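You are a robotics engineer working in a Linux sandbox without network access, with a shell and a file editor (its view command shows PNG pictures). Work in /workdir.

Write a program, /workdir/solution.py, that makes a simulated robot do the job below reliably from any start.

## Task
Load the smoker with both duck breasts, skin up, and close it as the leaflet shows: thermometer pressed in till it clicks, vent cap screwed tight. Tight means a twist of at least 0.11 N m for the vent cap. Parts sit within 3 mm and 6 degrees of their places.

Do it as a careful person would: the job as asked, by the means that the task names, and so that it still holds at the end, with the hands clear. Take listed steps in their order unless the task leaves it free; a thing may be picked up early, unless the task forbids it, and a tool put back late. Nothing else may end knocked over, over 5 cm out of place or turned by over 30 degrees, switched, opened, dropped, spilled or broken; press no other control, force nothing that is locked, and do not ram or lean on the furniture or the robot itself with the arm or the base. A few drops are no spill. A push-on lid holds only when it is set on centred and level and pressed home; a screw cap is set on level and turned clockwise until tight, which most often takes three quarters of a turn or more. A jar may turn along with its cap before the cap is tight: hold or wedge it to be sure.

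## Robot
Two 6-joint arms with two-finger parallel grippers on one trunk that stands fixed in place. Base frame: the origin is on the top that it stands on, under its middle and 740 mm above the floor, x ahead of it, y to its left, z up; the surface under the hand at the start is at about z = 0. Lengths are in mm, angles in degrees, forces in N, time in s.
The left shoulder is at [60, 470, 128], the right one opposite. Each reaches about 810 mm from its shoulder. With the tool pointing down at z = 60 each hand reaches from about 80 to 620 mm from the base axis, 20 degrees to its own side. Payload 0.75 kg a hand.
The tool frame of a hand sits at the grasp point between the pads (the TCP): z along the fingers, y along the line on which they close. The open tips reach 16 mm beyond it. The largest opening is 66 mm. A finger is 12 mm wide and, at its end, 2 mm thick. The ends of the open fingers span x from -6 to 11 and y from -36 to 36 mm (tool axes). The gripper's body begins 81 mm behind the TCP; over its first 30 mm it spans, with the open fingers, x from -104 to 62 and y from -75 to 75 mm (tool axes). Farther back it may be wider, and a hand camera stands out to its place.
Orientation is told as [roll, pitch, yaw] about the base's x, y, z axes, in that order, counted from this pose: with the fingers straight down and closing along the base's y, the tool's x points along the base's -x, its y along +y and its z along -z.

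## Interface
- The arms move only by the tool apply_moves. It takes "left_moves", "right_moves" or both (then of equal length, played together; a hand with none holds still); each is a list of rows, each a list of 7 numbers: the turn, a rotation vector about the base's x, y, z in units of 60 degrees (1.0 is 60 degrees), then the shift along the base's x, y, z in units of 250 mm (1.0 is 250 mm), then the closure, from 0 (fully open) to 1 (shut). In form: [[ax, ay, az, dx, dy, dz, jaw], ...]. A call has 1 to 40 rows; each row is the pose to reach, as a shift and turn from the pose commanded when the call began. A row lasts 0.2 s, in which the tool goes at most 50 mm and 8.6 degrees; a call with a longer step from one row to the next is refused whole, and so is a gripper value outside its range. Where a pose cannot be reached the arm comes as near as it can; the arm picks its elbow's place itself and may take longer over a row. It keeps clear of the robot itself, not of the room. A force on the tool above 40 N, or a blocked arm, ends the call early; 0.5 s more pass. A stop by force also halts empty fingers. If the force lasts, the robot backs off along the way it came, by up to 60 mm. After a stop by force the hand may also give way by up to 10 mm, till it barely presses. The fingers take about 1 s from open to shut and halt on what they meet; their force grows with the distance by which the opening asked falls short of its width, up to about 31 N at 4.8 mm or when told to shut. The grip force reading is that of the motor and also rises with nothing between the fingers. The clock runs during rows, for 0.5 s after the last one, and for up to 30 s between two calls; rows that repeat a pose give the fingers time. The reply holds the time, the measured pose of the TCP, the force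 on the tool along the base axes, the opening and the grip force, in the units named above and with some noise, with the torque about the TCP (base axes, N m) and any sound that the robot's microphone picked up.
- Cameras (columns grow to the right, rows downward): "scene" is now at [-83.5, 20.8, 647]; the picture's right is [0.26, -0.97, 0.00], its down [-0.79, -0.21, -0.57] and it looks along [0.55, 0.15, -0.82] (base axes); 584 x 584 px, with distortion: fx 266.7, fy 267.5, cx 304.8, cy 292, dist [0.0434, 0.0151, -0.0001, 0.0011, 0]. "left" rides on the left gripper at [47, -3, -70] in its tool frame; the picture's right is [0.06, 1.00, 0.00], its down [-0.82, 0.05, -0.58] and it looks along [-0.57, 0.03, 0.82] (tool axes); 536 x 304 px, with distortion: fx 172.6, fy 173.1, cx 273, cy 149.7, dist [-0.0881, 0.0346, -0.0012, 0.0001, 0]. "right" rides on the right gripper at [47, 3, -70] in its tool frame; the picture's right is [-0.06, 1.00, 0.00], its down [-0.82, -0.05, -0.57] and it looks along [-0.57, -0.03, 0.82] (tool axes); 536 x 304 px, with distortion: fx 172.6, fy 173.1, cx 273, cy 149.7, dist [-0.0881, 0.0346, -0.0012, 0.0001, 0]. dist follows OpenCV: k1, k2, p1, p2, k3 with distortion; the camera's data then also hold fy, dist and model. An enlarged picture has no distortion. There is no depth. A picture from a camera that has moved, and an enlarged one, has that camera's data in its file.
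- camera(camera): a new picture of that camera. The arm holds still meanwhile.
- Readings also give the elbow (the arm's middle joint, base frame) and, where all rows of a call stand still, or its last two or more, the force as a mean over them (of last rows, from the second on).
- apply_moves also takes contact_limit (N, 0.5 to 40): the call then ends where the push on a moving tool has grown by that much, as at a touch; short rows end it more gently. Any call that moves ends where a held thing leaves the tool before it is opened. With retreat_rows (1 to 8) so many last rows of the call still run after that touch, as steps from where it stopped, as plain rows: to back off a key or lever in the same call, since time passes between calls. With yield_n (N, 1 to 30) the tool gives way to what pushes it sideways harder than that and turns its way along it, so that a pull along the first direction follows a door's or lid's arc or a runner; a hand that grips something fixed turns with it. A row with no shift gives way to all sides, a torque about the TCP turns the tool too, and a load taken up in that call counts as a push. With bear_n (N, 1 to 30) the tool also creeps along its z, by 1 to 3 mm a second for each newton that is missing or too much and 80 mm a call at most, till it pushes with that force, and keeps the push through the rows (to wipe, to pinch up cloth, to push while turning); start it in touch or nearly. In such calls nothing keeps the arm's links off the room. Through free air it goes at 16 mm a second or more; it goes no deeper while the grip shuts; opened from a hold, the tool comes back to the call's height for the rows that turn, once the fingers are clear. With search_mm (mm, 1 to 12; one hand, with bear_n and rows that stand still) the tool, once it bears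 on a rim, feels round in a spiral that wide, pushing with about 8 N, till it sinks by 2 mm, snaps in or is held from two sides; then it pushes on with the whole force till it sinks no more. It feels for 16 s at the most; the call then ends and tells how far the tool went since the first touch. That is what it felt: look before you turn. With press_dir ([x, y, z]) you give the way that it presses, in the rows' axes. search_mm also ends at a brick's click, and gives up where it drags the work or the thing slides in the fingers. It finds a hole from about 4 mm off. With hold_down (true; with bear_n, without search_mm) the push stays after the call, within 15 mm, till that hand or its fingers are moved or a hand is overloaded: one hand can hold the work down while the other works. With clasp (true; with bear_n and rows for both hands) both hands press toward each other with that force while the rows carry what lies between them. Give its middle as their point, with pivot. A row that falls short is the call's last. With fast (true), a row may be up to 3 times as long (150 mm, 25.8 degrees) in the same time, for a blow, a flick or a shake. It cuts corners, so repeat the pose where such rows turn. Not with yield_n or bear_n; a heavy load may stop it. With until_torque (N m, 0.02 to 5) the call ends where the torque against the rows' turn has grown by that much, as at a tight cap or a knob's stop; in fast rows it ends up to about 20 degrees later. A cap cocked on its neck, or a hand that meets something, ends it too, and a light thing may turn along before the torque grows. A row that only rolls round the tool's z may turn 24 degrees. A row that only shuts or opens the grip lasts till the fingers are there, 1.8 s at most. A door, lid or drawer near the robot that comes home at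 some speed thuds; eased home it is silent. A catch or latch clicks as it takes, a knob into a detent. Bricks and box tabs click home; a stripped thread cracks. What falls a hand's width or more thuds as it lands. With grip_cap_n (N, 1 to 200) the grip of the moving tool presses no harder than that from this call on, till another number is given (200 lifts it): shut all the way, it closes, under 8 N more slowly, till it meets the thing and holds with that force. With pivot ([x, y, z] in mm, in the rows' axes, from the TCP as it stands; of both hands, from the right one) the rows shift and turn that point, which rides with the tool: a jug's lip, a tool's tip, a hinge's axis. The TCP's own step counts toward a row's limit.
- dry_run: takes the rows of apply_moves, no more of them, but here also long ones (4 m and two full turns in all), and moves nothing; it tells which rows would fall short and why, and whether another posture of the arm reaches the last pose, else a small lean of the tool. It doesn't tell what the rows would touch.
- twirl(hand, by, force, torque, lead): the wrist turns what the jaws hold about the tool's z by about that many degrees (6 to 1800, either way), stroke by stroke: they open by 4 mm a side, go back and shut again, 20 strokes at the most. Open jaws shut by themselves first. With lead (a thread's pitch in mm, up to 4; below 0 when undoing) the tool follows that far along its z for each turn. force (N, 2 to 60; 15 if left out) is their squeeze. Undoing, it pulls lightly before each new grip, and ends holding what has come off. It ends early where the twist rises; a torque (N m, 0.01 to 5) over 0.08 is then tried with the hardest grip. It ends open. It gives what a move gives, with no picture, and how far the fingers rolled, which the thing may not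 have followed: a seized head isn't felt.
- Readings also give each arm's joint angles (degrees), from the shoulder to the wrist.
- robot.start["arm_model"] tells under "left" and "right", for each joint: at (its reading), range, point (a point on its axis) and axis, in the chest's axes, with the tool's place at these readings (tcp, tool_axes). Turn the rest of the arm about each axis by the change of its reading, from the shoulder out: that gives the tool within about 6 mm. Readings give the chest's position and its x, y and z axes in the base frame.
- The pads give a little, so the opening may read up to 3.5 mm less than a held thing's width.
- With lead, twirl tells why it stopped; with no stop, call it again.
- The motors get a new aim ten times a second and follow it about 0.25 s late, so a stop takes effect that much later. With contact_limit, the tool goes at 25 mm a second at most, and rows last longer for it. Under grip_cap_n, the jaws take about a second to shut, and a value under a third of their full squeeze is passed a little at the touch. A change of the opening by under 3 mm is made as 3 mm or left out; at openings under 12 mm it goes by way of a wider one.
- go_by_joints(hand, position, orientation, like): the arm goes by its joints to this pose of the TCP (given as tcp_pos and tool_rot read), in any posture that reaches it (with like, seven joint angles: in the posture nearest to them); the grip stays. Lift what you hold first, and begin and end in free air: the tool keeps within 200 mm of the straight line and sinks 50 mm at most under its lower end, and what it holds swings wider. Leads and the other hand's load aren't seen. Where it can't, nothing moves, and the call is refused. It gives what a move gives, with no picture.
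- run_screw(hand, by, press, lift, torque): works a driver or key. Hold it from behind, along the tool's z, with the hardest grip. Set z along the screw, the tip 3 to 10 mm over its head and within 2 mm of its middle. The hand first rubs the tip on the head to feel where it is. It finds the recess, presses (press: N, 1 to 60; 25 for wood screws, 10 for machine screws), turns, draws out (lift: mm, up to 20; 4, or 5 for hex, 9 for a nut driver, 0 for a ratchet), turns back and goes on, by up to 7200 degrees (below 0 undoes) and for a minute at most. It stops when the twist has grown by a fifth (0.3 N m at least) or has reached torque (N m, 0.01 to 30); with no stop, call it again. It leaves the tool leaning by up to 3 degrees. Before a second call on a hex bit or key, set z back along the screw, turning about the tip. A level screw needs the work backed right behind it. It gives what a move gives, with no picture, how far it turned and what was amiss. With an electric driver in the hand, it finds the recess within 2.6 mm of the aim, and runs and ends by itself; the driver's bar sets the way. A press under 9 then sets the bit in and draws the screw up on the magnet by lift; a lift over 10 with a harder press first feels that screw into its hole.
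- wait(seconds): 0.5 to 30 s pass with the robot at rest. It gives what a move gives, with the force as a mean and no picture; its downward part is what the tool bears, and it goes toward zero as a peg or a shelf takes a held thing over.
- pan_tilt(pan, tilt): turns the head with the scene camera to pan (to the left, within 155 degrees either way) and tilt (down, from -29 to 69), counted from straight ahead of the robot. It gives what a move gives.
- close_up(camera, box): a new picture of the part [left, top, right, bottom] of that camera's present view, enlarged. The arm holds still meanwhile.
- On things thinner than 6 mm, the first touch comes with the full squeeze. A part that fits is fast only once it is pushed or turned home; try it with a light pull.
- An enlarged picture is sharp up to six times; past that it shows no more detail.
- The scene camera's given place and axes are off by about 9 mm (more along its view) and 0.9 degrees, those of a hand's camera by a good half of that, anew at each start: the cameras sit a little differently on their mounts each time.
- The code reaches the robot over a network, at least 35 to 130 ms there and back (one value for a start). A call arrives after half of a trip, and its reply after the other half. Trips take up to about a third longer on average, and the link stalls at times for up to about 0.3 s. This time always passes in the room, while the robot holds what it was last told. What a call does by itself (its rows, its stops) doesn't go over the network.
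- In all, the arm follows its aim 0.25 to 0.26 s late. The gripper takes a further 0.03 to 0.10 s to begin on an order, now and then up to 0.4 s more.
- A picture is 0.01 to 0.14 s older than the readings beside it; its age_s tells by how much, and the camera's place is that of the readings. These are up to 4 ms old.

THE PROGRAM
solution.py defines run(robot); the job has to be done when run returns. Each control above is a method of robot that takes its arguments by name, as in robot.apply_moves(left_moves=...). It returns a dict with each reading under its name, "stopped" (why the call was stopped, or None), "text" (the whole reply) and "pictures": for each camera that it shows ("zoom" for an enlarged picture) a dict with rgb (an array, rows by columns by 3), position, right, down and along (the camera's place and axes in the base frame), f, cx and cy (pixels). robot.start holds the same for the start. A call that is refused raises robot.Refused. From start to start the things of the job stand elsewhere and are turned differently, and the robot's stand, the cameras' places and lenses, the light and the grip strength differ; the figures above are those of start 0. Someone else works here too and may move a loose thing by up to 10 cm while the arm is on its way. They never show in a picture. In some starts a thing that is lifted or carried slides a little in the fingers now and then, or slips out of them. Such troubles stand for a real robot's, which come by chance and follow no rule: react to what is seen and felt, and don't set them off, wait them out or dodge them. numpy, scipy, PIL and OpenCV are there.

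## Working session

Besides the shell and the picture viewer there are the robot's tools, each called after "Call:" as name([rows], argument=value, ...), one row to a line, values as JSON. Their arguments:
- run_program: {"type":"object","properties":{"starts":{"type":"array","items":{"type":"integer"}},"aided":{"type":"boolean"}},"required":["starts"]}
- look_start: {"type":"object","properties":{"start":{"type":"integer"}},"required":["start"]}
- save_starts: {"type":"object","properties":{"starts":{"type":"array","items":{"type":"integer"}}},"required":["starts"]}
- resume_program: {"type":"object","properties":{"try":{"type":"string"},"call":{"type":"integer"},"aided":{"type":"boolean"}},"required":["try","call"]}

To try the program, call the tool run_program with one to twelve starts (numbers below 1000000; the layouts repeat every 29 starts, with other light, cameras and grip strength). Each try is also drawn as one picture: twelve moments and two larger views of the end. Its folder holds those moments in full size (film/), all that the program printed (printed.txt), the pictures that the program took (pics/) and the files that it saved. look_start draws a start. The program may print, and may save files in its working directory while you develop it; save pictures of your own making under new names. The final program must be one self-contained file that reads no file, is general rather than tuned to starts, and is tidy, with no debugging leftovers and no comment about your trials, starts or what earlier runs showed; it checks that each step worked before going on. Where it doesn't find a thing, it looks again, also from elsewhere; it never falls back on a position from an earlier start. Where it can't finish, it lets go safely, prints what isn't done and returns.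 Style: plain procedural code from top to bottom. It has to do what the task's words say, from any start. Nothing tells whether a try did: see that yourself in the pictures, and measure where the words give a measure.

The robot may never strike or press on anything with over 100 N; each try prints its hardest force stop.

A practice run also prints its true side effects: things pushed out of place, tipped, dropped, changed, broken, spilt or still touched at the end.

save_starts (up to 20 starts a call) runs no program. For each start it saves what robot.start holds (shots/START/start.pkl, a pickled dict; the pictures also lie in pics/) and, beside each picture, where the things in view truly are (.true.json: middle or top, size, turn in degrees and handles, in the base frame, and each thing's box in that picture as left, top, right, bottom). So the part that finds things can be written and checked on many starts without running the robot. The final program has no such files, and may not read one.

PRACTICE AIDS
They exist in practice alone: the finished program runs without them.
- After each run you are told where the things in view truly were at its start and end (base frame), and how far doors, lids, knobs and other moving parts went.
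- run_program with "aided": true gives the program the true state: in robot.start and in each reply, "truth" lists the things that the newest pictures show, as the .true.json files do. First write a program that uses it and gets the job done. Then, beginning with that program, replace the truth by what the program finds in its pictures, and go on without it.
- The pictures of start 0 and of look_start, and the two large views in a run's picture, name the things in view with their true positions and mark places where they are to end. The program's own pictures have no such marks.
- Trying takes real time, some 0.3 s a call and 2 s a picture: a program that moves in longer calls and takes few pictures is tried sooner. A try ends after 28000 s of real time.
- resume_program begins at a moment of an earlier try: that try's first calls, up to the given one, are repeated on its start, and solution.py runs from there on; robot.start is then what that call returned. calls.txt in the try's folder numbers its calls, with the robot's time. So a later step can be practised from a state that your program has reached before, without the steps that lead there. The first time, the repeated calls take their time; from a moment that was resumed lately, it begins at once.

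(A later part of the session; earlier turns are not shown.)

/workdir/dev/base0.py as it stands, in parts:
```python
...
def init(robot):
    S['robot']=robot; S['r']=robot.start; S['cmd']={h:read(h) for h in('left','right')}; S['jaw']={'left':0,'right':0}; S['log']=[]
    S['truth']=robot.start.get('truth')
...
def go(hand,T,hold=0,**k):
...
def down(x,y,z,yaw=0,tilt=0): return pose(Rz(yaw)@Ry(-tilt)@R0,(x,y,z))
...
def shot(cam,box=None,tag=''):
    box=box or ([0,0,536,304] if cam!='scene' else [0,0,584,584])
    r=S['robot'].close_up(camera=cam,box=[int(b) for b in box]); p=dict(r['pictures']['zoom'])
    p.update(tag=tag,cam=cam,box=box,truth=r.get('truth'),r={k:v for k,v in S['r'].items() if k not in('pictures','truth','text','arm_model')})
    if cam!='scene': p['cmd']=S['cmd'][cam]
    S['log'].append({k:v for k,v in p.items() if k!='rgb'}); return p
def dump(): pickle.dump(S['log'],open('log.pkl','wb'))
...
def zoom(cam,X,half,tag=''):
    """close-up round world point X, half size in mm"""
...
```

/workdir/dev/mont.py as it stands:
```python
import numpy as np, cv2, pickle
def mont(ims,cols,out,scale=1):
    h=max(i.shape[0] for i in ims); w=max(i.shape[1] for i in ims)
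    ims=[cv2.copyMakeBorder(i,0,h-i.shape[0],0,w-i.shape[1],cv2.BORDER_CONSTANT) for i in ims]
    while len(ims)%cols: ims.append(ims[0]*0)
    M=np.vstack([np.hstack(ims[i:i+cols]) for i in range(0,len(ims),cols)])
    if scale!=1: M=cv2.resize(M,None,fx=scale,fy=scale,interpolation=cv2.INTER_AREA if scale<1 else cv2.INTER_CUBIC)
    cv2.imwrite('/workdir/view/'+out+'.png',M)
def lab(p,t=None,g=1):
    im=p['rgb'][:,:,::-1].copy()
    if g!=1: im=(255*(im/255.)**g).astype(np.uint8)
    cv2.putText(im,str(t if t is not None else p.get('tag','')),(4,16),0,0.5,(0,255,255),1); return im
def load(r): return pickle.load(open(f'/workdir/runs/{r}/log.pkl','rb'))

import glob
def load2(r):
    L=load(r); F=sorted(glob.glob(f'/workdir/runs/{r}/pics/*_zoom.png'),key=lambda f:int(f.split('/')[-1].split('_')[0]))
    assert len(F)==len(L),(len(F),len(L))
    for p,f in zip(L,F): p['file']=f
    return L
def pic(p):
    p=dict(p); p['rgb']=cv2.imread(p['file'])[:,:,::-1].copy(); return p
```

View /workdir/start0/pics/000_scene.png

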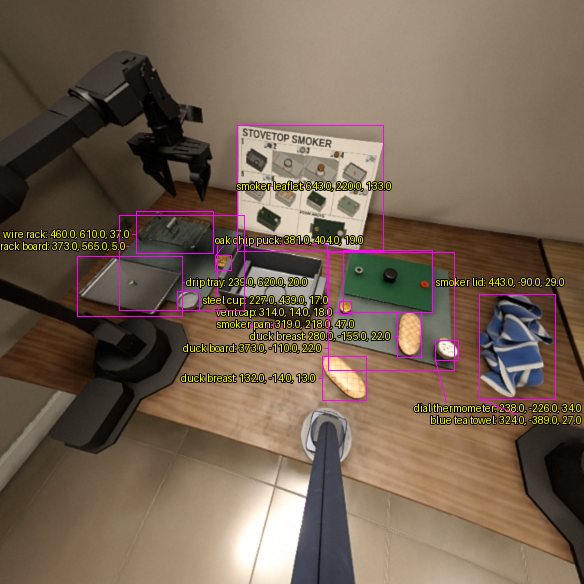

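```bash
cd /workdir; ls runs/004_start0 runs/004_start0/pics | head -50; ls view; ls runs/008_start29 ; cat shots/0/pics/*scene*.true.json | head -c 3000
```

```text
runs/004_start0:
calls.txt
film
film.png
leaf.png
leaf1.png
leaf2.png
leaf3.png
leaf4.png
lid.png
pan.png
pics
printed.txt
rack.png
solution.py
th.png

runs/004_start0/pics:
000_left.json
000_left.png
000_right.json
000_right.png
000_scene.json
000_scene.png
001_zoom.json
001_zoom.png
002_zoom.json
002_zoom.png
003_zoom.json
003_zoom.png
004_zoom.json
004_zoom.png
005_zoom.json
005_zoom.png
006_zoom.json
006_zoom.png
007_zoom.json
007_zoom.png
008_zoom.json
008_zoom.png
009_zoom.json
009_zoom.png
a.png
all0.png
all1.png
all2.png
all3.png
b.png
calls.txt
film
film.png
log.pkl
pics
printed.txt
solution.py
{"time_s": 0.0, "things": [{"name": "smoker pan", "centre": [319.0, 218.0, 47.0], "size": [284.0, 165.0, 94.0], "yaw": -89.0, "tilt": 0, "foot_top_z": [0.0, 94.0], "box": [217, 244, 327, 327]}, {"name": "steel cup", "centre": [227.0, 439.0, 17.0], "size": [56.0, 56.0, 16.0], "yaw": -53.0, "tilt": 0, "foot_top_z": [9.0, 25.0], "box": [177, 291, 199, 310]}, {"name": "oak chip puck", "centre": [381.0, 404.0, 19.0], "size": [47.0, 47.0, 19.0], "yaw": 178.0, "tilt": 0, "foot_top_z": [9.0, 28.0], "box": [215, 255, 231, 270]}, {"name": "drip tray", "centre": [239.0, 620.0, 20.0], "size": [226.0, 151.0, 21.0], "yaw": 90.0, "tilt": 0, "foot_top_z": [9.0, 30.0], "box": [77, 256, 182, 316]}, {"name": "wire rack", "centre": [460.0, 610.0, 37.0], "size": [203.0, 130.0, 56.0], "yaw": -90.0, "tilt": 0, "foot_top_z": [9.0, 65.0], "box": [136, 211, 213, 253]}, {"name": "duck breast", "centre": [132.0, -14.0, 13.0], "size": [55.0, 122.0, 26.0], "yaw": 147.0, "tilt": 0, "foot_top_z": [0.0, 26.0], "box": [322, 356, 366, 400]},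 {"name": "duck breast", "centre": [280.0, -155.0, 22.0], "size": [55.0, 122.0, 26.0], "yaw": -93.0, "tilt": 0, "foot_top_z": [9.0, 35.0], "box": [397, 312, 421, 357]}, {"name": "smoker lid", "centre": [443.0, -90.0, 29.0], "size": [240.0, 165.0, 39.0], "yaw": -90.0, "tilt": 0, "foot_top_z": [9.0, 48.0], "box": [343, 250, 432, 312]}, {"name": "dial thermometer", "centre": [238.0, -226.0, 34.0], "size": [44.0, 44.0, 50.0], "yaw": -90.0, "tilt": 11, "foot_top_z": [3.0, 64.0], "box": [435, 340, 458, 360]}, {"name": "vent cap", "centre": [314.0, 14.0, 18.0], "size": [32.0, 32.0, 17.0], "yaw": -3.0, "tilt": 0, "foot_top_z": [9.0, 26.0], "box": [339, 301, 351, 314]}, {"name": "blue tea towel", "centre": [324.0, -389.0, 27.0], "corners": [[188.0, -376.0, 10.0], [459.0, -451.0, 16.0], [464.0, -375.0, 4.0], [218.0, -320.0, 1.0]], "top_z": 80.0, "own_corners": [[218.0, -320.0, 1.0], [353.0, -393.0, 1.0], [464.0, -375.0, 4.0], [229.0, -360.0, 38.0]], "lies_open": 0.15, "box": [479, 294, 555, 399]}, {"name": "rack board", "centre": [373.0, 565.0, 5.0], "size": [330.0, 310.0, 9.0], "yaw": -90.0, "tilt": 0, "foot_top_z": [0.0, 9.0], "box": [119, 215, 244, 310]}, {"name": "smoker leaflet", "centre": [643.0, 220.0, 133.0], "size": [420.0, 193.0, 265.0], "yaw": -90.0, "tilt": 0, "foot_top_z": [0.0, 265.0], "box": [237, 125, 383, 251]}, {"name": "duck board", "centre": [373.0, -110.0, 22.0], "size": [300.0, 310.0, 43.0], "yaw": -90.0, "tilt": 0, "foot_top_z": [0.0, 43.0], "box": [328, 252, 454, 370]}]}
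```

```bash
cd /workdir; python -c "
import sys; sys.path.insert(0,'dev')
from mont import *
ims=[cv2.imread(f'runs/004_start0/leaf{i}.png') for i in (1,2,3,4)]
print([i.shape for i in ims])
mont(ims,2,'a')
"
```

```text
[(584, 584, 3), (584, 584, 3), (584, 584, 3), (584, 584, 3)]
```

View /workdir/view/a.png

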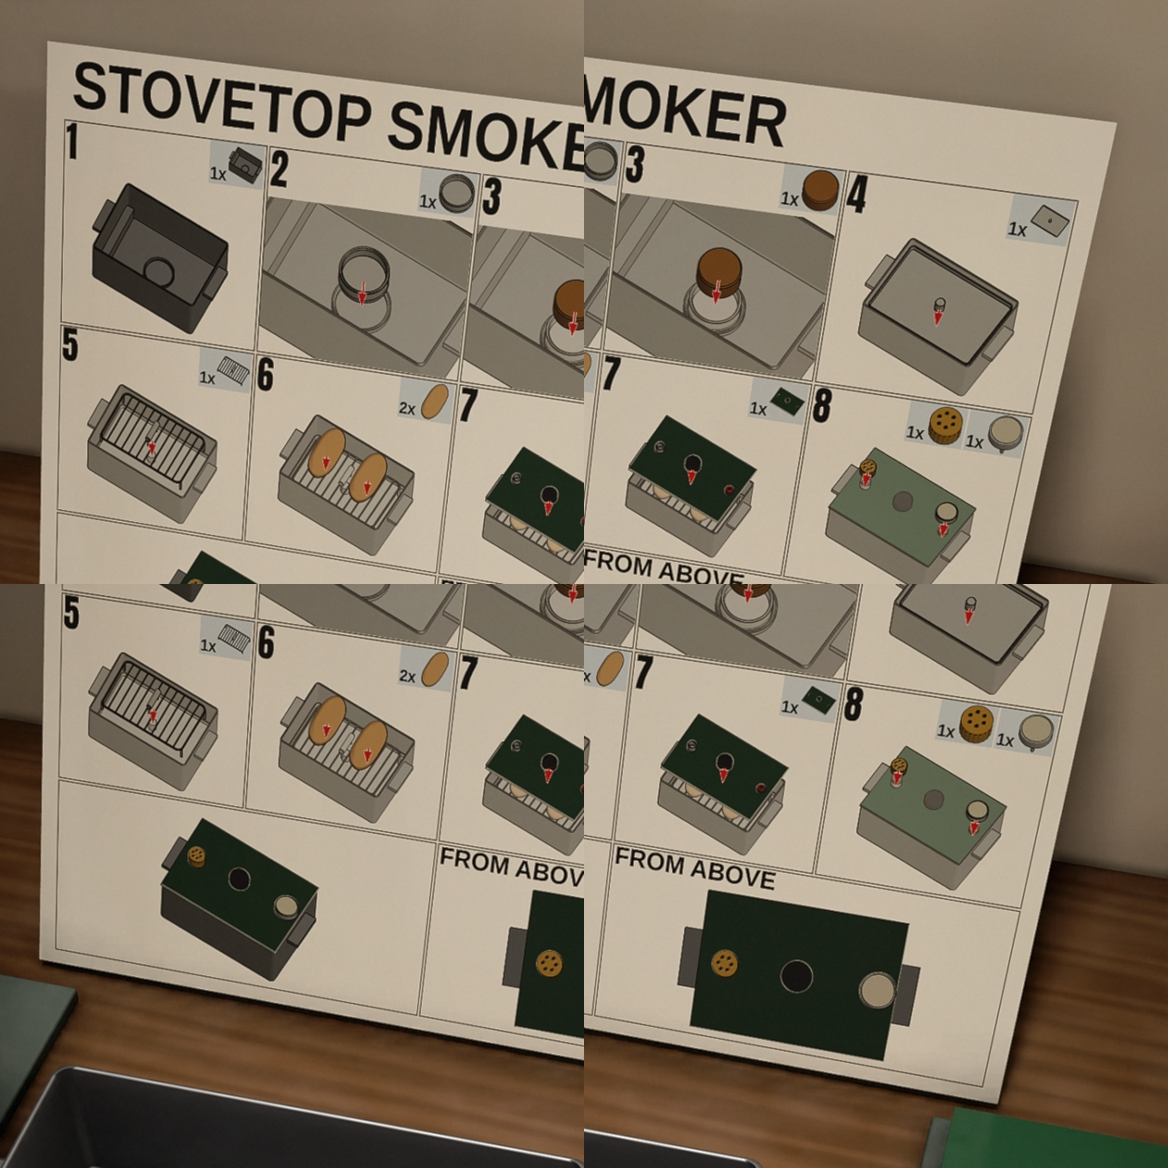

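```bash
cd /workdir/dev; export OMP_NUM_THREADS=1 OPENBLAS_NUM_THREADS=1; python m_arm.py; sed -n 1,60p ../runs/007_start21/solution.py
```

```text
007_start18 [-0.53  0.14 -0.07  1.47 -0.14 -2.57 -2.22 -4.78 -2.77  0.34  0.01 -0.04 -0.12 -1.53 -0.12  0.15]
rms hys [0.46 0.3  0.19 0.08 0.21 0.08] rnd [0.49 1.26 1.5  0.41 0.33 0.16]
0 true-read [-0.04 -0.09 -0.05  0.03  0.25 -0.11 -0.2   0.21] read-cmd [-0.04 -0.07  0.15  0.18  0.26  0.22 -0.17 -0.07]
1 true-read [-0.05  0.04  0.08 -0.11 -0.08  0.02  0.08  0.04] read-cmd [-0.93 -0.78  0.39  1.37  1.31  1.32  0.1  -1.07]
2 true-read [ 0.01 -0.04 -0.09  0.03 -0.01  0.16 -0.06  0.01] read-cmd [0.39 0.31 1.27 1.08 1.28 0.99 0.46 0.4 ]
3 true-read [ 0.16  0.27 -0.17 -0.19 -0.17  0.32 -0.09 -0.13] read-cmd [-0.2  -0.24  0.05  0.15 -0.05  0.18 -0.12 -0.04]
4 true-read [ 0.18  0.    0.19  0.1   0.19 -0.45 -0.19 -0.02] read-cmd [-0.57 -0.42  0.22  0.2   0.33 -0.18 -0.46 -0.91]
5 true-read [-0.07 -0.12  0.04  0.04  0.03  0.08  0.02 -0.01] read-cmd [ 0.04  0.01  0.01  0.26  0.34  0.36 -0.36 -0.17]
007_start21 [ 1.01  0.29 -0.85 -2.77  1.99 -0.39  6.31  4.28 -1.03  0.06  0.41  0.14  1.92  1.98  0.13 -0.  ]
rms hys [1.84 0.59 0.27 0.17 0.37 0.11] rnd [1.41 1.15 1.2  0.38 0.42 0.18]
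[[  0.06  -0.82  -0.57  47.13]
 [  1.     0.05   0.03  -2.37]
 [  0.    -0.57   0.82 -70.95]
 [  0.     0.     0.     1.  ]]
[[ 1.11 -1.56  0.54  0.43  0.57  0.15  0.79]
 [ 2.67 -0.52  2.48  0.4   0.8  -0.09  0.73]
 [ 0.74 -0.02  0.05 -0.01  0.41  0.05  0.79]
 [-1.02 -1.4   1.61  0.38 -0.32  0.27  0.74]
 [ 0.42 -0.14 -0.51 -0.04  0.13 -0.02  0.8 ]
 [-2.31 -0.25  1.89  0.24 -0.83  0.14  0.77]
 [ 0.55  1.48 -0.23 -0.42  0.21 -0.05  0.74]
 [ 1.7   0.52  0.23 -0.22  0.32  0.17  0.81]
 [ 1.83 -0.01 -1.48 -0.26  0.47  0.08  0.79]
 [ 1.1   1.07 -0.8  -0.36  0.23 -0.08  0.78]
 [ 0.33  0.31 -0.24 -0.08  0.25  0.07  0.76]
 [ 0.77  0.84  0.59 -0.08  0.33  0.17  0.76]
 [ 1.02  0.28 -0.43 -0.26  0.24 -0.09  0.77]
 [ 0.8   2.76 -0.25 -0.81 -0.01  0.11  0.77]
 [-2.16 -1.54  1.02  0.36 -0.46  0.29  0.78]
 [ 0.53  1.83 -0.33 -0.38  0.12 -0.04  0.74]
 [ 1.42  1.08 -0.67 -0.47  0.43 -0.02  0.81]
 [-0.88 -0.8   2.92  0.76 -0.14  0.05  0.77]
 [ 0.87 -1.43  0.28  0.16  0.23  0.37  0.75]
 [-2.33 -0.26  1.37  0.12 -0.63  0.46  0.78]]
0 true-read [-0.35 -0.27 -0.3   0.45  0.39  0.17  0.36 -0.44] read-cmd [-0.44 -0.38 -0.02 -0.15 -0.14 -0.11 -0.45 -0.47]
1 true-read [ 0.19 -0.21  0.1   0.11 -0.2  -0.34  0.23  0.12] read-cmd [-0.37 -0.46  0.75  1.22  1.23  1.38  0.12 -0.55]
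2 true-read [ 0.59  0.17  0.16  0.15  0.05 -0.44 -0.36 -0.31] read-cmd [-0.09 -0.13  0.41  0.47  0.42  0.23 -0.24 -0.16]
3 true-read [ 0.26  0.13  0.27 -0.23 -0.33 -0.24 -0.27  0.41] read-cmd [0.52 0.34 0.8  0.89 0.84 0.87 0.62 0.5 ]
4 true-read [ 0.34  0.29 -0.17 -0.14 -0.02 -0.33 -0.2   0.23] read-cmd [ 0.24 -0.03  0.14  0.38  0.28  0.42 -0.21 -0.22]
5 true-read [-0.12  0.18 -0.12 -0.35  0.2   0.11  0.15 -0.05] read-cmd [-0.46 -0.64 -0.08  0.01 -0.12 -0.02 -0.82 -0.97]
007_start16 [ 1.13 -0.15 -0.51 -3.35  1.48  1.46  0.39  4.84 -1.74  0.93  0.08  0.11  3.34  3.16 -0.68  0.06]
rms hys [0.28 0.37 0.21 0.11 0.07 0.07] rnd [0.84 0.69 1.06 0.3  0.23 0.15]
0 true-read [-0.11 -0.09 -0.03 -0.1   0.06  0.06  0.29 -0.08] read-cmd [0.34 0.23 0.64 0.73 0.57 0.59 0.34 0.21]
1 true-read [ 0.03  0.03  0.03 -0.01  0.    0.07 -0.14 -0.01] read-cmd [-0.19 -0.46  0.77  1.7   2.06  2.17  0.96 -0.24]
2 true-read [ 0.   -0.05 -0.07 -0.13  0.    0.31  0.09 -0.16] read-cmd [-0.94 -0.71 -0.09 -0.24 -0.22 -0.22 -1.01 -0.89]
3 true-read [ 0.02 -0.14  0.1   0.05 -0.11 -0.06  0.04  0.11] read-cmd [-1.13 -1.31 -0.74 -0.71 -0.76 -0.9  -1.11 -1.1 ]
4 true-read [-0.07  0.18  0.15  0.07 -0.07 -0.12 -0.24  0.11] read-cmd [0.87 0.6  1.2  1.55 1.39 1.55 0.9  1.13]
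5 true-read [-0.05  0.01  0.16 -0.05  0.02  0.02 -0.05 -0.06] read-cmd [0.54 0.37 0.75 0.7  0.97 0.88 0.16 0.43]
import sys; sys.path.insert(0,'/workdir/dev')
from base0 import *
def run(robot):
    init(robot)
    rng=np.random.default_rng(1)
    for h in('left','right'):
        go(h,down(300,420 if h=='left' else -420,260))
    for h in('left','right'):
        for j in (0,0.25,0.5,0.75,1):
            r=jaw(h,j); shot(h,tag=f'fing{j}'); shot(h,[170,95,375,212],f'fing{j}z')
        jaw(h,0)
    c=thing('smoker pan')['centre']; zoom('scene',c,160,'scenepan')
    yaw=(thing('smoker pan')['yaw']+90+90)%180-90
    if yaw>20: yaw-=180
    T=down(c[0],c[1],175,yaw); T=T@pose(p=(15,0,0)); q=ik('left',T); go('left',T)
    for j in range(6):
        for a in (1,2,1,0,-1,-2,-1,0):
            qq=q.copy(); qq[j]+=a*(1.2 if j<3 else 2.5)
            go('left',fk('left',qq),hold=1); shot('left',tag=f'hys{j}')
    for k in range(20):
        T=down(c[0]+rng.uniform(-50,20),c[1]+rng.uniform(-20,70),rng.uniform(150,210),rng.uniform(-150,60),rng.uniform(-12,12))
        go('left',T,hold=1); shot('left',tag='rnd')
        if k%4==0: zoom('left',[c[0],c[1],5],48,'ring')
    go('left',down(300,400,220))
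    for h,n,z,half in (('left','steel cup',55,45),('left','oak chip puck',60,40),('left','drip tray',75,25),('left','wire rack',105,45),('right','dial thermometer',90,45),('right','smoker lid',95,35),('right','duck breast',70,80),('right','vent cap',55,30)):
        c=np.array(thing(n)['centre'])
        near=np.hypot(*(c-thing('smoker pan')['centre'])[:2])<240
        go(h,down(c[0],c[1],170),hold=1); shot(h,tag=n)
        for dx,yaw in ((0,0),(-50,0),(-50,70 if h=='left' else -70),(-50,-70 if h=='left' else 70)):
            T=down(c[0],c[1],z+(60 if near else 0),yaw)@pose(p=(-dx,0,0))
            go(h,T,hold=1); shot(h,tag=n); zoom(h,c,half*1.2,n+'z')
        go(h,down(c[0],c[1],200))
    for h in('left','right'):
        go(h,down(250,620 if h=='left' else -620,300))
    for t in S['truth']:
        if 'towel' not in t['name'] and 'leaflet' not in t['name']: zoom('scene',t['centre'],max(t['size'])*0.7+10,'scene '+t['name'])
    dump()
```

```bash
cd /workdir; python - <<'E'
import json,glob
for s in range(29):
    T=json.load(open(glob.glob(f'shots/{s}/pics/*scene*.true.json')[0]))['things']
    def f(n):
        return ' '.join(f"{t['centre'][0]:.0f},{t['centre'][1]:.0f}"+(f"/{t['yaw']:.0f}" if n in('pan','lid','breast','tray','wire') else '')+(f"^{t['tilt']}" if t.get('tilt') else '') for t in T if n in t['name'])
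    print(s,*[n[:3]+' '+f(n) for n in('pan','cup','puck','tray','wire','breast','lid','cap','therm','towel')],sep='|')
E
```

```text
0|pan 319,218/-89|cup 227,439|puc 381,404|tra 239,620/90|wir 460,610/-90|bre 132,-14/147 280,-155/-93|lid 443,-90/-90|cap 314,14|the 238,-226^11|tow 324,-389
1|pan 324,10/161|cup 270,220|puc 444,218|tra 277,409/-87|wir 441,419/-87|bre 239,-270/-91 270,-363/-90|lid 430,-290/-87|cap 217,-205|the 257,-439|tow 
2|pan 386,74/-90|cup 263,285|puc 457,293|tra 295,460/-90|wir 460,460/-90|bre 100,-114/0 280,-305/-93|lid 493,-291/13|cap 134,-333|the 297,-470^175|tow 
3|pan 348,236/-160|cup 263,435|puc 458,437|tra 242,627/-11|wir 460,610/-90|bre 309,-28/-171 280,-155/-93|lid 443,-90/-90|cap 182,-33|the 263,-230|tow 324,-389
4|pan 333,65/-155|cup 294,300|puc 431,294|tra 296,476/-93|wir 460,460/-90|bre 199,-296/-73^8 314,-337/6|lid 443,-249/-89|cap 260,-123|the 233,-377^61|tow 
5|pan 324,-90/-1|cup 386,205|puc 181,180|tra 245,360/-90|wir 410,360/-90|bre 151,-226/85^8 265,-447/-1|lid 451,-389/-102|cap 20,-275|the 280,-314^61|tow 274,-639
6|pan 337,217/-145|cup 220,425|puc 455,449|tra 252,629/-60|wir 460,610/-90|bre 280,-65/-85 172,-174/101^6|lid 443,-90/-90|cap 73,-58|the 349,-321^180|tow 324,-389
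7|pan 352,121/-156|cup 227,335|puc 414,305|tra 295,510/-90|wir 460,510/-90|bre 146,-105/-169 133,-290/-24|lid 523,-221/8|cap 325,-151|the 349,-216^61|tow 
8|pan 313,39/23|cup 263,235|puc 341,227|tra 295,410/-90|wir 460,410/-90|bre 256,-272/-84 258,-362/-92|lid 420,-294/-89|cap 297,-182|the 242,-437|tow 
9|pan 317,215/-89|cup 281,417|puc 376,437|tra 237,628/88|wir 442,623/-88|bre 245,-62/82 279,-155/-91|lid 439,-83/-88|cap 217,12|the 265,-231|tow 324,-389
10|pan 315,-21/168|cup 253,178^11|puc 423,189^17|tra 293,410/-90|wir 458,411/-90|bre 268,-267/-82 272,-357/-90|lid 432,-283/-87|cap 271,-204|the 260,-433|tow 
11|pan 332,19/-46|cup 266,243|puc 385,259|tra 296,418/-90|wir 461,420/-90|bre 271,-267/-84 232,-358/81|lid 435,-289/-89|cap 138,-223|the 257,-432|tow 
12|pan 351,14/-18|cup 236,225|puc 404,232|tra 288,395/-89|wir 453,399/-89|bre 280,-265/-85 280,-355/-93|lid 443,-290/-90|cap 125,-333|the 263,-430|tow 
13|pan 383,34/2|cup 224,235|puc 433,250|tra 293,406/-89|wir 458,408/-89|bre 280,-265/-85 137,-271/168|lid 477,-351/72|cap 174,-152|the 263,-430|tow 
14|pan 353,0/25|cup 218,225|puc 348,196^19|tra 288,414/-90|wir 453,415/-90|bre 266,-215/122 280,-355/-93|lid 443,-290/-90|cap 86,-263|the 280,-434^7|tow 
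15|pan 308,220/-90|cup 455,352|puc 294,429|tra 240,614/100|wir 445,599/-99|bre 254,-65/-80 263,-155/-88|lid 419,-75/-85|cap 295,6|the 253,-231|tow 324,-389
16|pan 328,140/-10|cup 220,311|puc 335,345|tra 294,505/-91|wir 459,502/-91|bre 280,-165/-85 165,-265/-5|lid 443,-190/-90|cap 166,-87|the 263,-330|tow 
17|pan 372,65/-15|cup 263,235|puc 341,224|tra 295,410/-90|wir 460,410/-90|bre 280,-265/-85 280,-355/-93|lid 523,-329/-12|cap 219,-167^30|the 263,-430|tow 
18|pan 357,118/-92|cup 280,331|puc 397,336|tra 264,529/115|wir 456,528/-88|bre 280,-165/-85 280,-255/-93|lid 443,-190/-90|cap 171,-50|the 283,-333^62|tow 
19|pan 308,20/-90|cup 219,259|puc 332,210|tra 285,428/-90|wir 451,413/-89|bre 209,-202/7^18 280,-355/-93|lid 490,-325/175|cap 282,-173|the 263,-430|tow 
20|pan 343,71/-154|cup 306,273|puc 430,279|tra 295,460/-90|wir 460,460/-90|bre 282,-168/106 280,-305/-93|lid 511,-297/91|cap 154,-135|the 363,-381^61|tow 
21|pan 308,120/-90|cup 448,320|puc 279,306|tra 295,510/-90|wir 460,510/-90|bre 264,-167/-86 263,-257/-94|lid 495,-243/-22|cap 215,-69|the 126,-311^180|tow 
22|pan 371,121/-141|cup 224,334|puc 425,316|tra 244,517/-92|wir 460,510/-90|bre 134,-158/71 124,-303/33|lid 447,-207/-89|cap 300,-152|the 263,-330|tow 
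23|pan 349,35/7|cup 263,285|puc 404,307|tra 297,469/-92|wir 460,460/-90|bre 132,-144/3 280,-305/-93|lid 480,-295/70|cap 309,-129|the 263,-380|tow 
24|pan 340,-12/-13|cup 216,187|puc 370,174|tra 291,367/-92|wir 456,362/-92|bre 280,-315/-85 280,-405/-93|lid 443,-340/-90|cap 153,-210|the 263,-480|tow 
25|pan 326,85/-175|cup 291,298^15|puc 395,300^22|tra 294,518/-92|wir 459,514/-92|bre 125,-157/158 280,-255/-93|lid 509,-257/103^4|cap 127,-285|the 274,-342^4|tow 324,-489
26|pan 371,27/-7|cup 236,219|puc 397,225|tra 295,410/-90|wir 460,410/-90|bre 280,-265/-85 280,-355/-93|lid 443,-290/-90|cap 168,-205|the 292,-523^175|tow 324,-590
27|pan 314,27/-88|cup 263,235|puc 436,214|tra 254,428/-100|wir 460,410/-90|bre 224,-260/-108 280,-355/-93|lid 443,-290/-90|cap 257,-154^30|the 263,-430|tow 
28|pan 313,-64/-17|cup 262,148|puc 429,184|tra 278,354/-87|wir 443,363/-87|bre 280,-315/-85 280,-405/-93|lid 443,-340/-90|cap 50,-245|the 263,-480|tow 
```

```bash
cd /workdir; cat > solution.py <<'E'
import sys; sys.path.insert(0,'/workdir/dev')
from base0 import *
def run(robot):
    init(robot)
    go('right',down(260,-480,290))
    go('left',down(400,272,260,0,15)); go('left',down(505,272,125,0,15),hold=2)
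    shot('left',tag='leaf')
    for X in((590,272,135),(590,168,135),(590,377,135)): zoom('left',X,62,'leafz')
    go('left',down(400,272,260,0,15))
    go('right',down(300,-330,200,90,55))
    for yaw in(0,-90,-180):
        go('left',down(290,60,200,yaw-15*0),hold=2)
        shot('right',tag='grip'); zoom('right',(290,60,300),190,'gripz'); zoom('scene',(290,60,300),170,'grips')
    dump()
E
```

```text
(no output)
```

Call:
run_program(starts=[0], aided=true)

```text
start 0: the program ran to its end; ended at 21 s after 22 calls; force stops 0; side effects: none; picture: runs/009_start0/film.png
truly, at the start (base frame, mm): smoker pan middle [319.0, 218.0, 47.0], turned -89.0 degrees; steel cup middle [227.0, 439.0, 17.0], turned -53.0 degrees; oak chip puck middle [381.0, 404.0, 19.0], turned 178.0 degrees; drip tray middle [239.0, 620.0, 20.0], turned 90.0 degrees; wire rack middle [460.0, 610.0, 37.0], turned -90.0 degrees; duck breast middle [132.0, -14.0, 13.0], turned 147.0 degrees; duck breast middle [280.0, -155.0, 22.0], turned -93.0 degrees; smoker lid middle [443.0, -90.0, 29.0], turned -90.0 degrees; dial thermometer middle [238.0, -226.0, 34.0], turned -90.0 degrees; vent cap middle [314.0, 14.0, 18.0], turned -3.0 degrees; blue tea towel middle [324.0, -389.0, 27.0], its own corners [[218.0, -320.0, 1.0], [353.0, -393.0, 1.0], [464.0, -375.0, 4.0], [229.0, -360.0, 38.0]], 15% lying open; rack board middle [373.0, 565.0, 5.0], turned -90.0 degrees; smoker leaflet middle [643.0, 220.0, 133.0], turned -90.0 degrees; duck board middle [373.0, -110.0, 22.0], turned -90.0 degrees
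truly, at the end (base frame, mm): smoker pan middle [319.0, 218.0, 47.0], turned -89.0 degrees; steel cup middle [227.0, 439.0, 17.0], turned -53.0 degrees; oak chip puck middle [381.0, 404.0, 19.0], turned 178.0 degrees; drip tray middle [239.0, 620.0, 20.0], turned 90.0 degrees; wire rack middle [460.0, 610.0, 37.0], turned -90.0 degrees; duck breast middle [132.0, -14.0, 13.0], turned 147.0 degrees; duck breast middle [280.0, -155.0, 22.0], turned -93.0 degrees; smoker lid middle [443.0, -90.0, 29.0], turned -90.0 degrees; dial thermometer middle [238.0, -226.0, 34.0], turned -90.0 degrees; vent cap middle [314.0, 14.0, 18.0], turned -3.0 degrees; blue tea towel middle [324.0, -389.0, 27.0], its own corners [[218.0, -320.0, 1.0], [353.0, -393.0, 1.0], [464.0, -375.0, 4.0], [229.0, -360.0, 38.0]], 15% lying open; duck board middle [373.0, -110.0, 22.0], turned -90.0 degrees; smoker leaflet middle [643.0, 220.0, 133.0], turned -90.0 degrees
```

```bash
cd /workdir/dev; python -c "
from mont import *
L=load2('009_start0')
mont([lab(pic(p),g=.5) for p in L if p['tag'] in('gripz','grips')],2,'a',0.8)
mont([lab(pic(p),g=.8) for p in L if p['tag'] in('leaf','leafz')],2,'b')
"
```

```text
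(no output)
```

View /workdir/view/a.png

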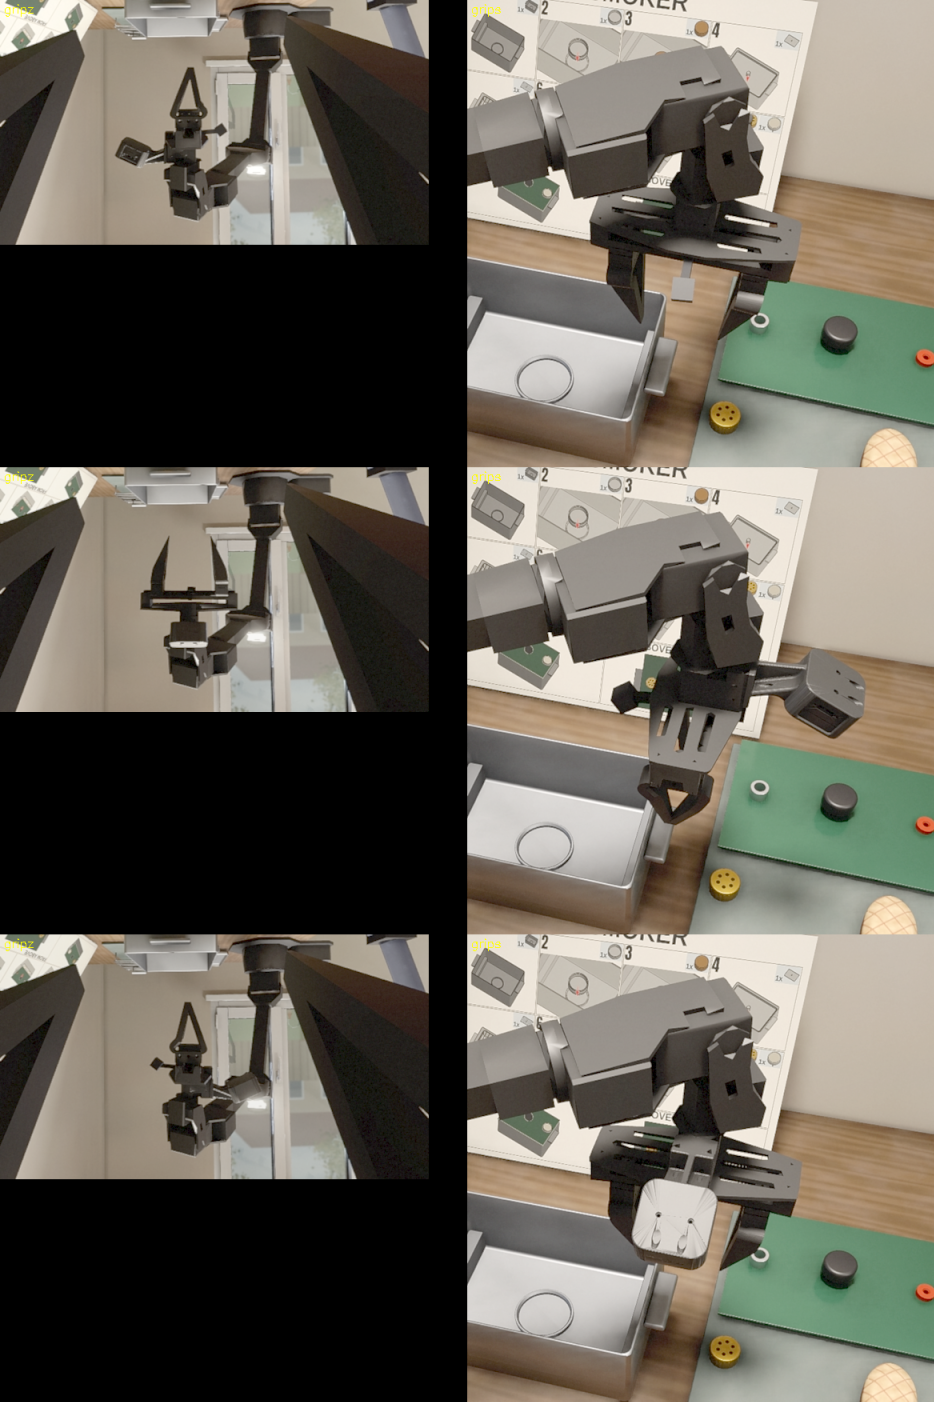

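View /workdir/view/b.png

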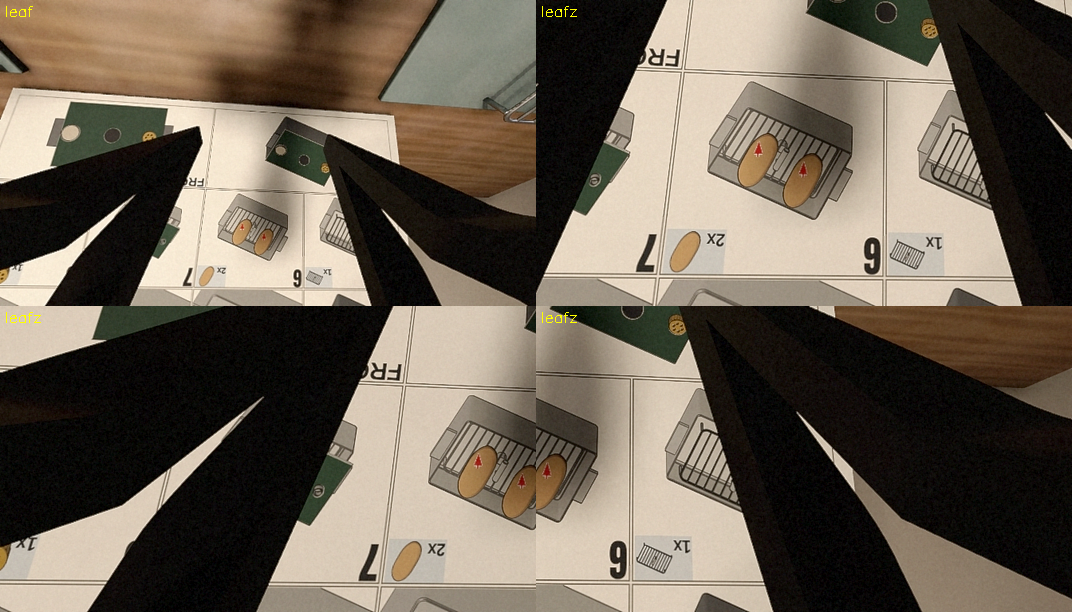

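```bash
cd /workdir/dev; python -c "
from mont import *
L=load2('009_start0')
p=pic(L[1]); im=p['rgb'][70:230,160:330,::-1]
im=cv2.resize(im,None,fx=6,fy=6,interpolation=cv2.INTER_CUBIC)[::-1,::-1]
im=(255*(im/255.)**.7).astype(np.uint8)
cv2.imwrite('../view/a.png',im)
"
```

```text
(no output)
```

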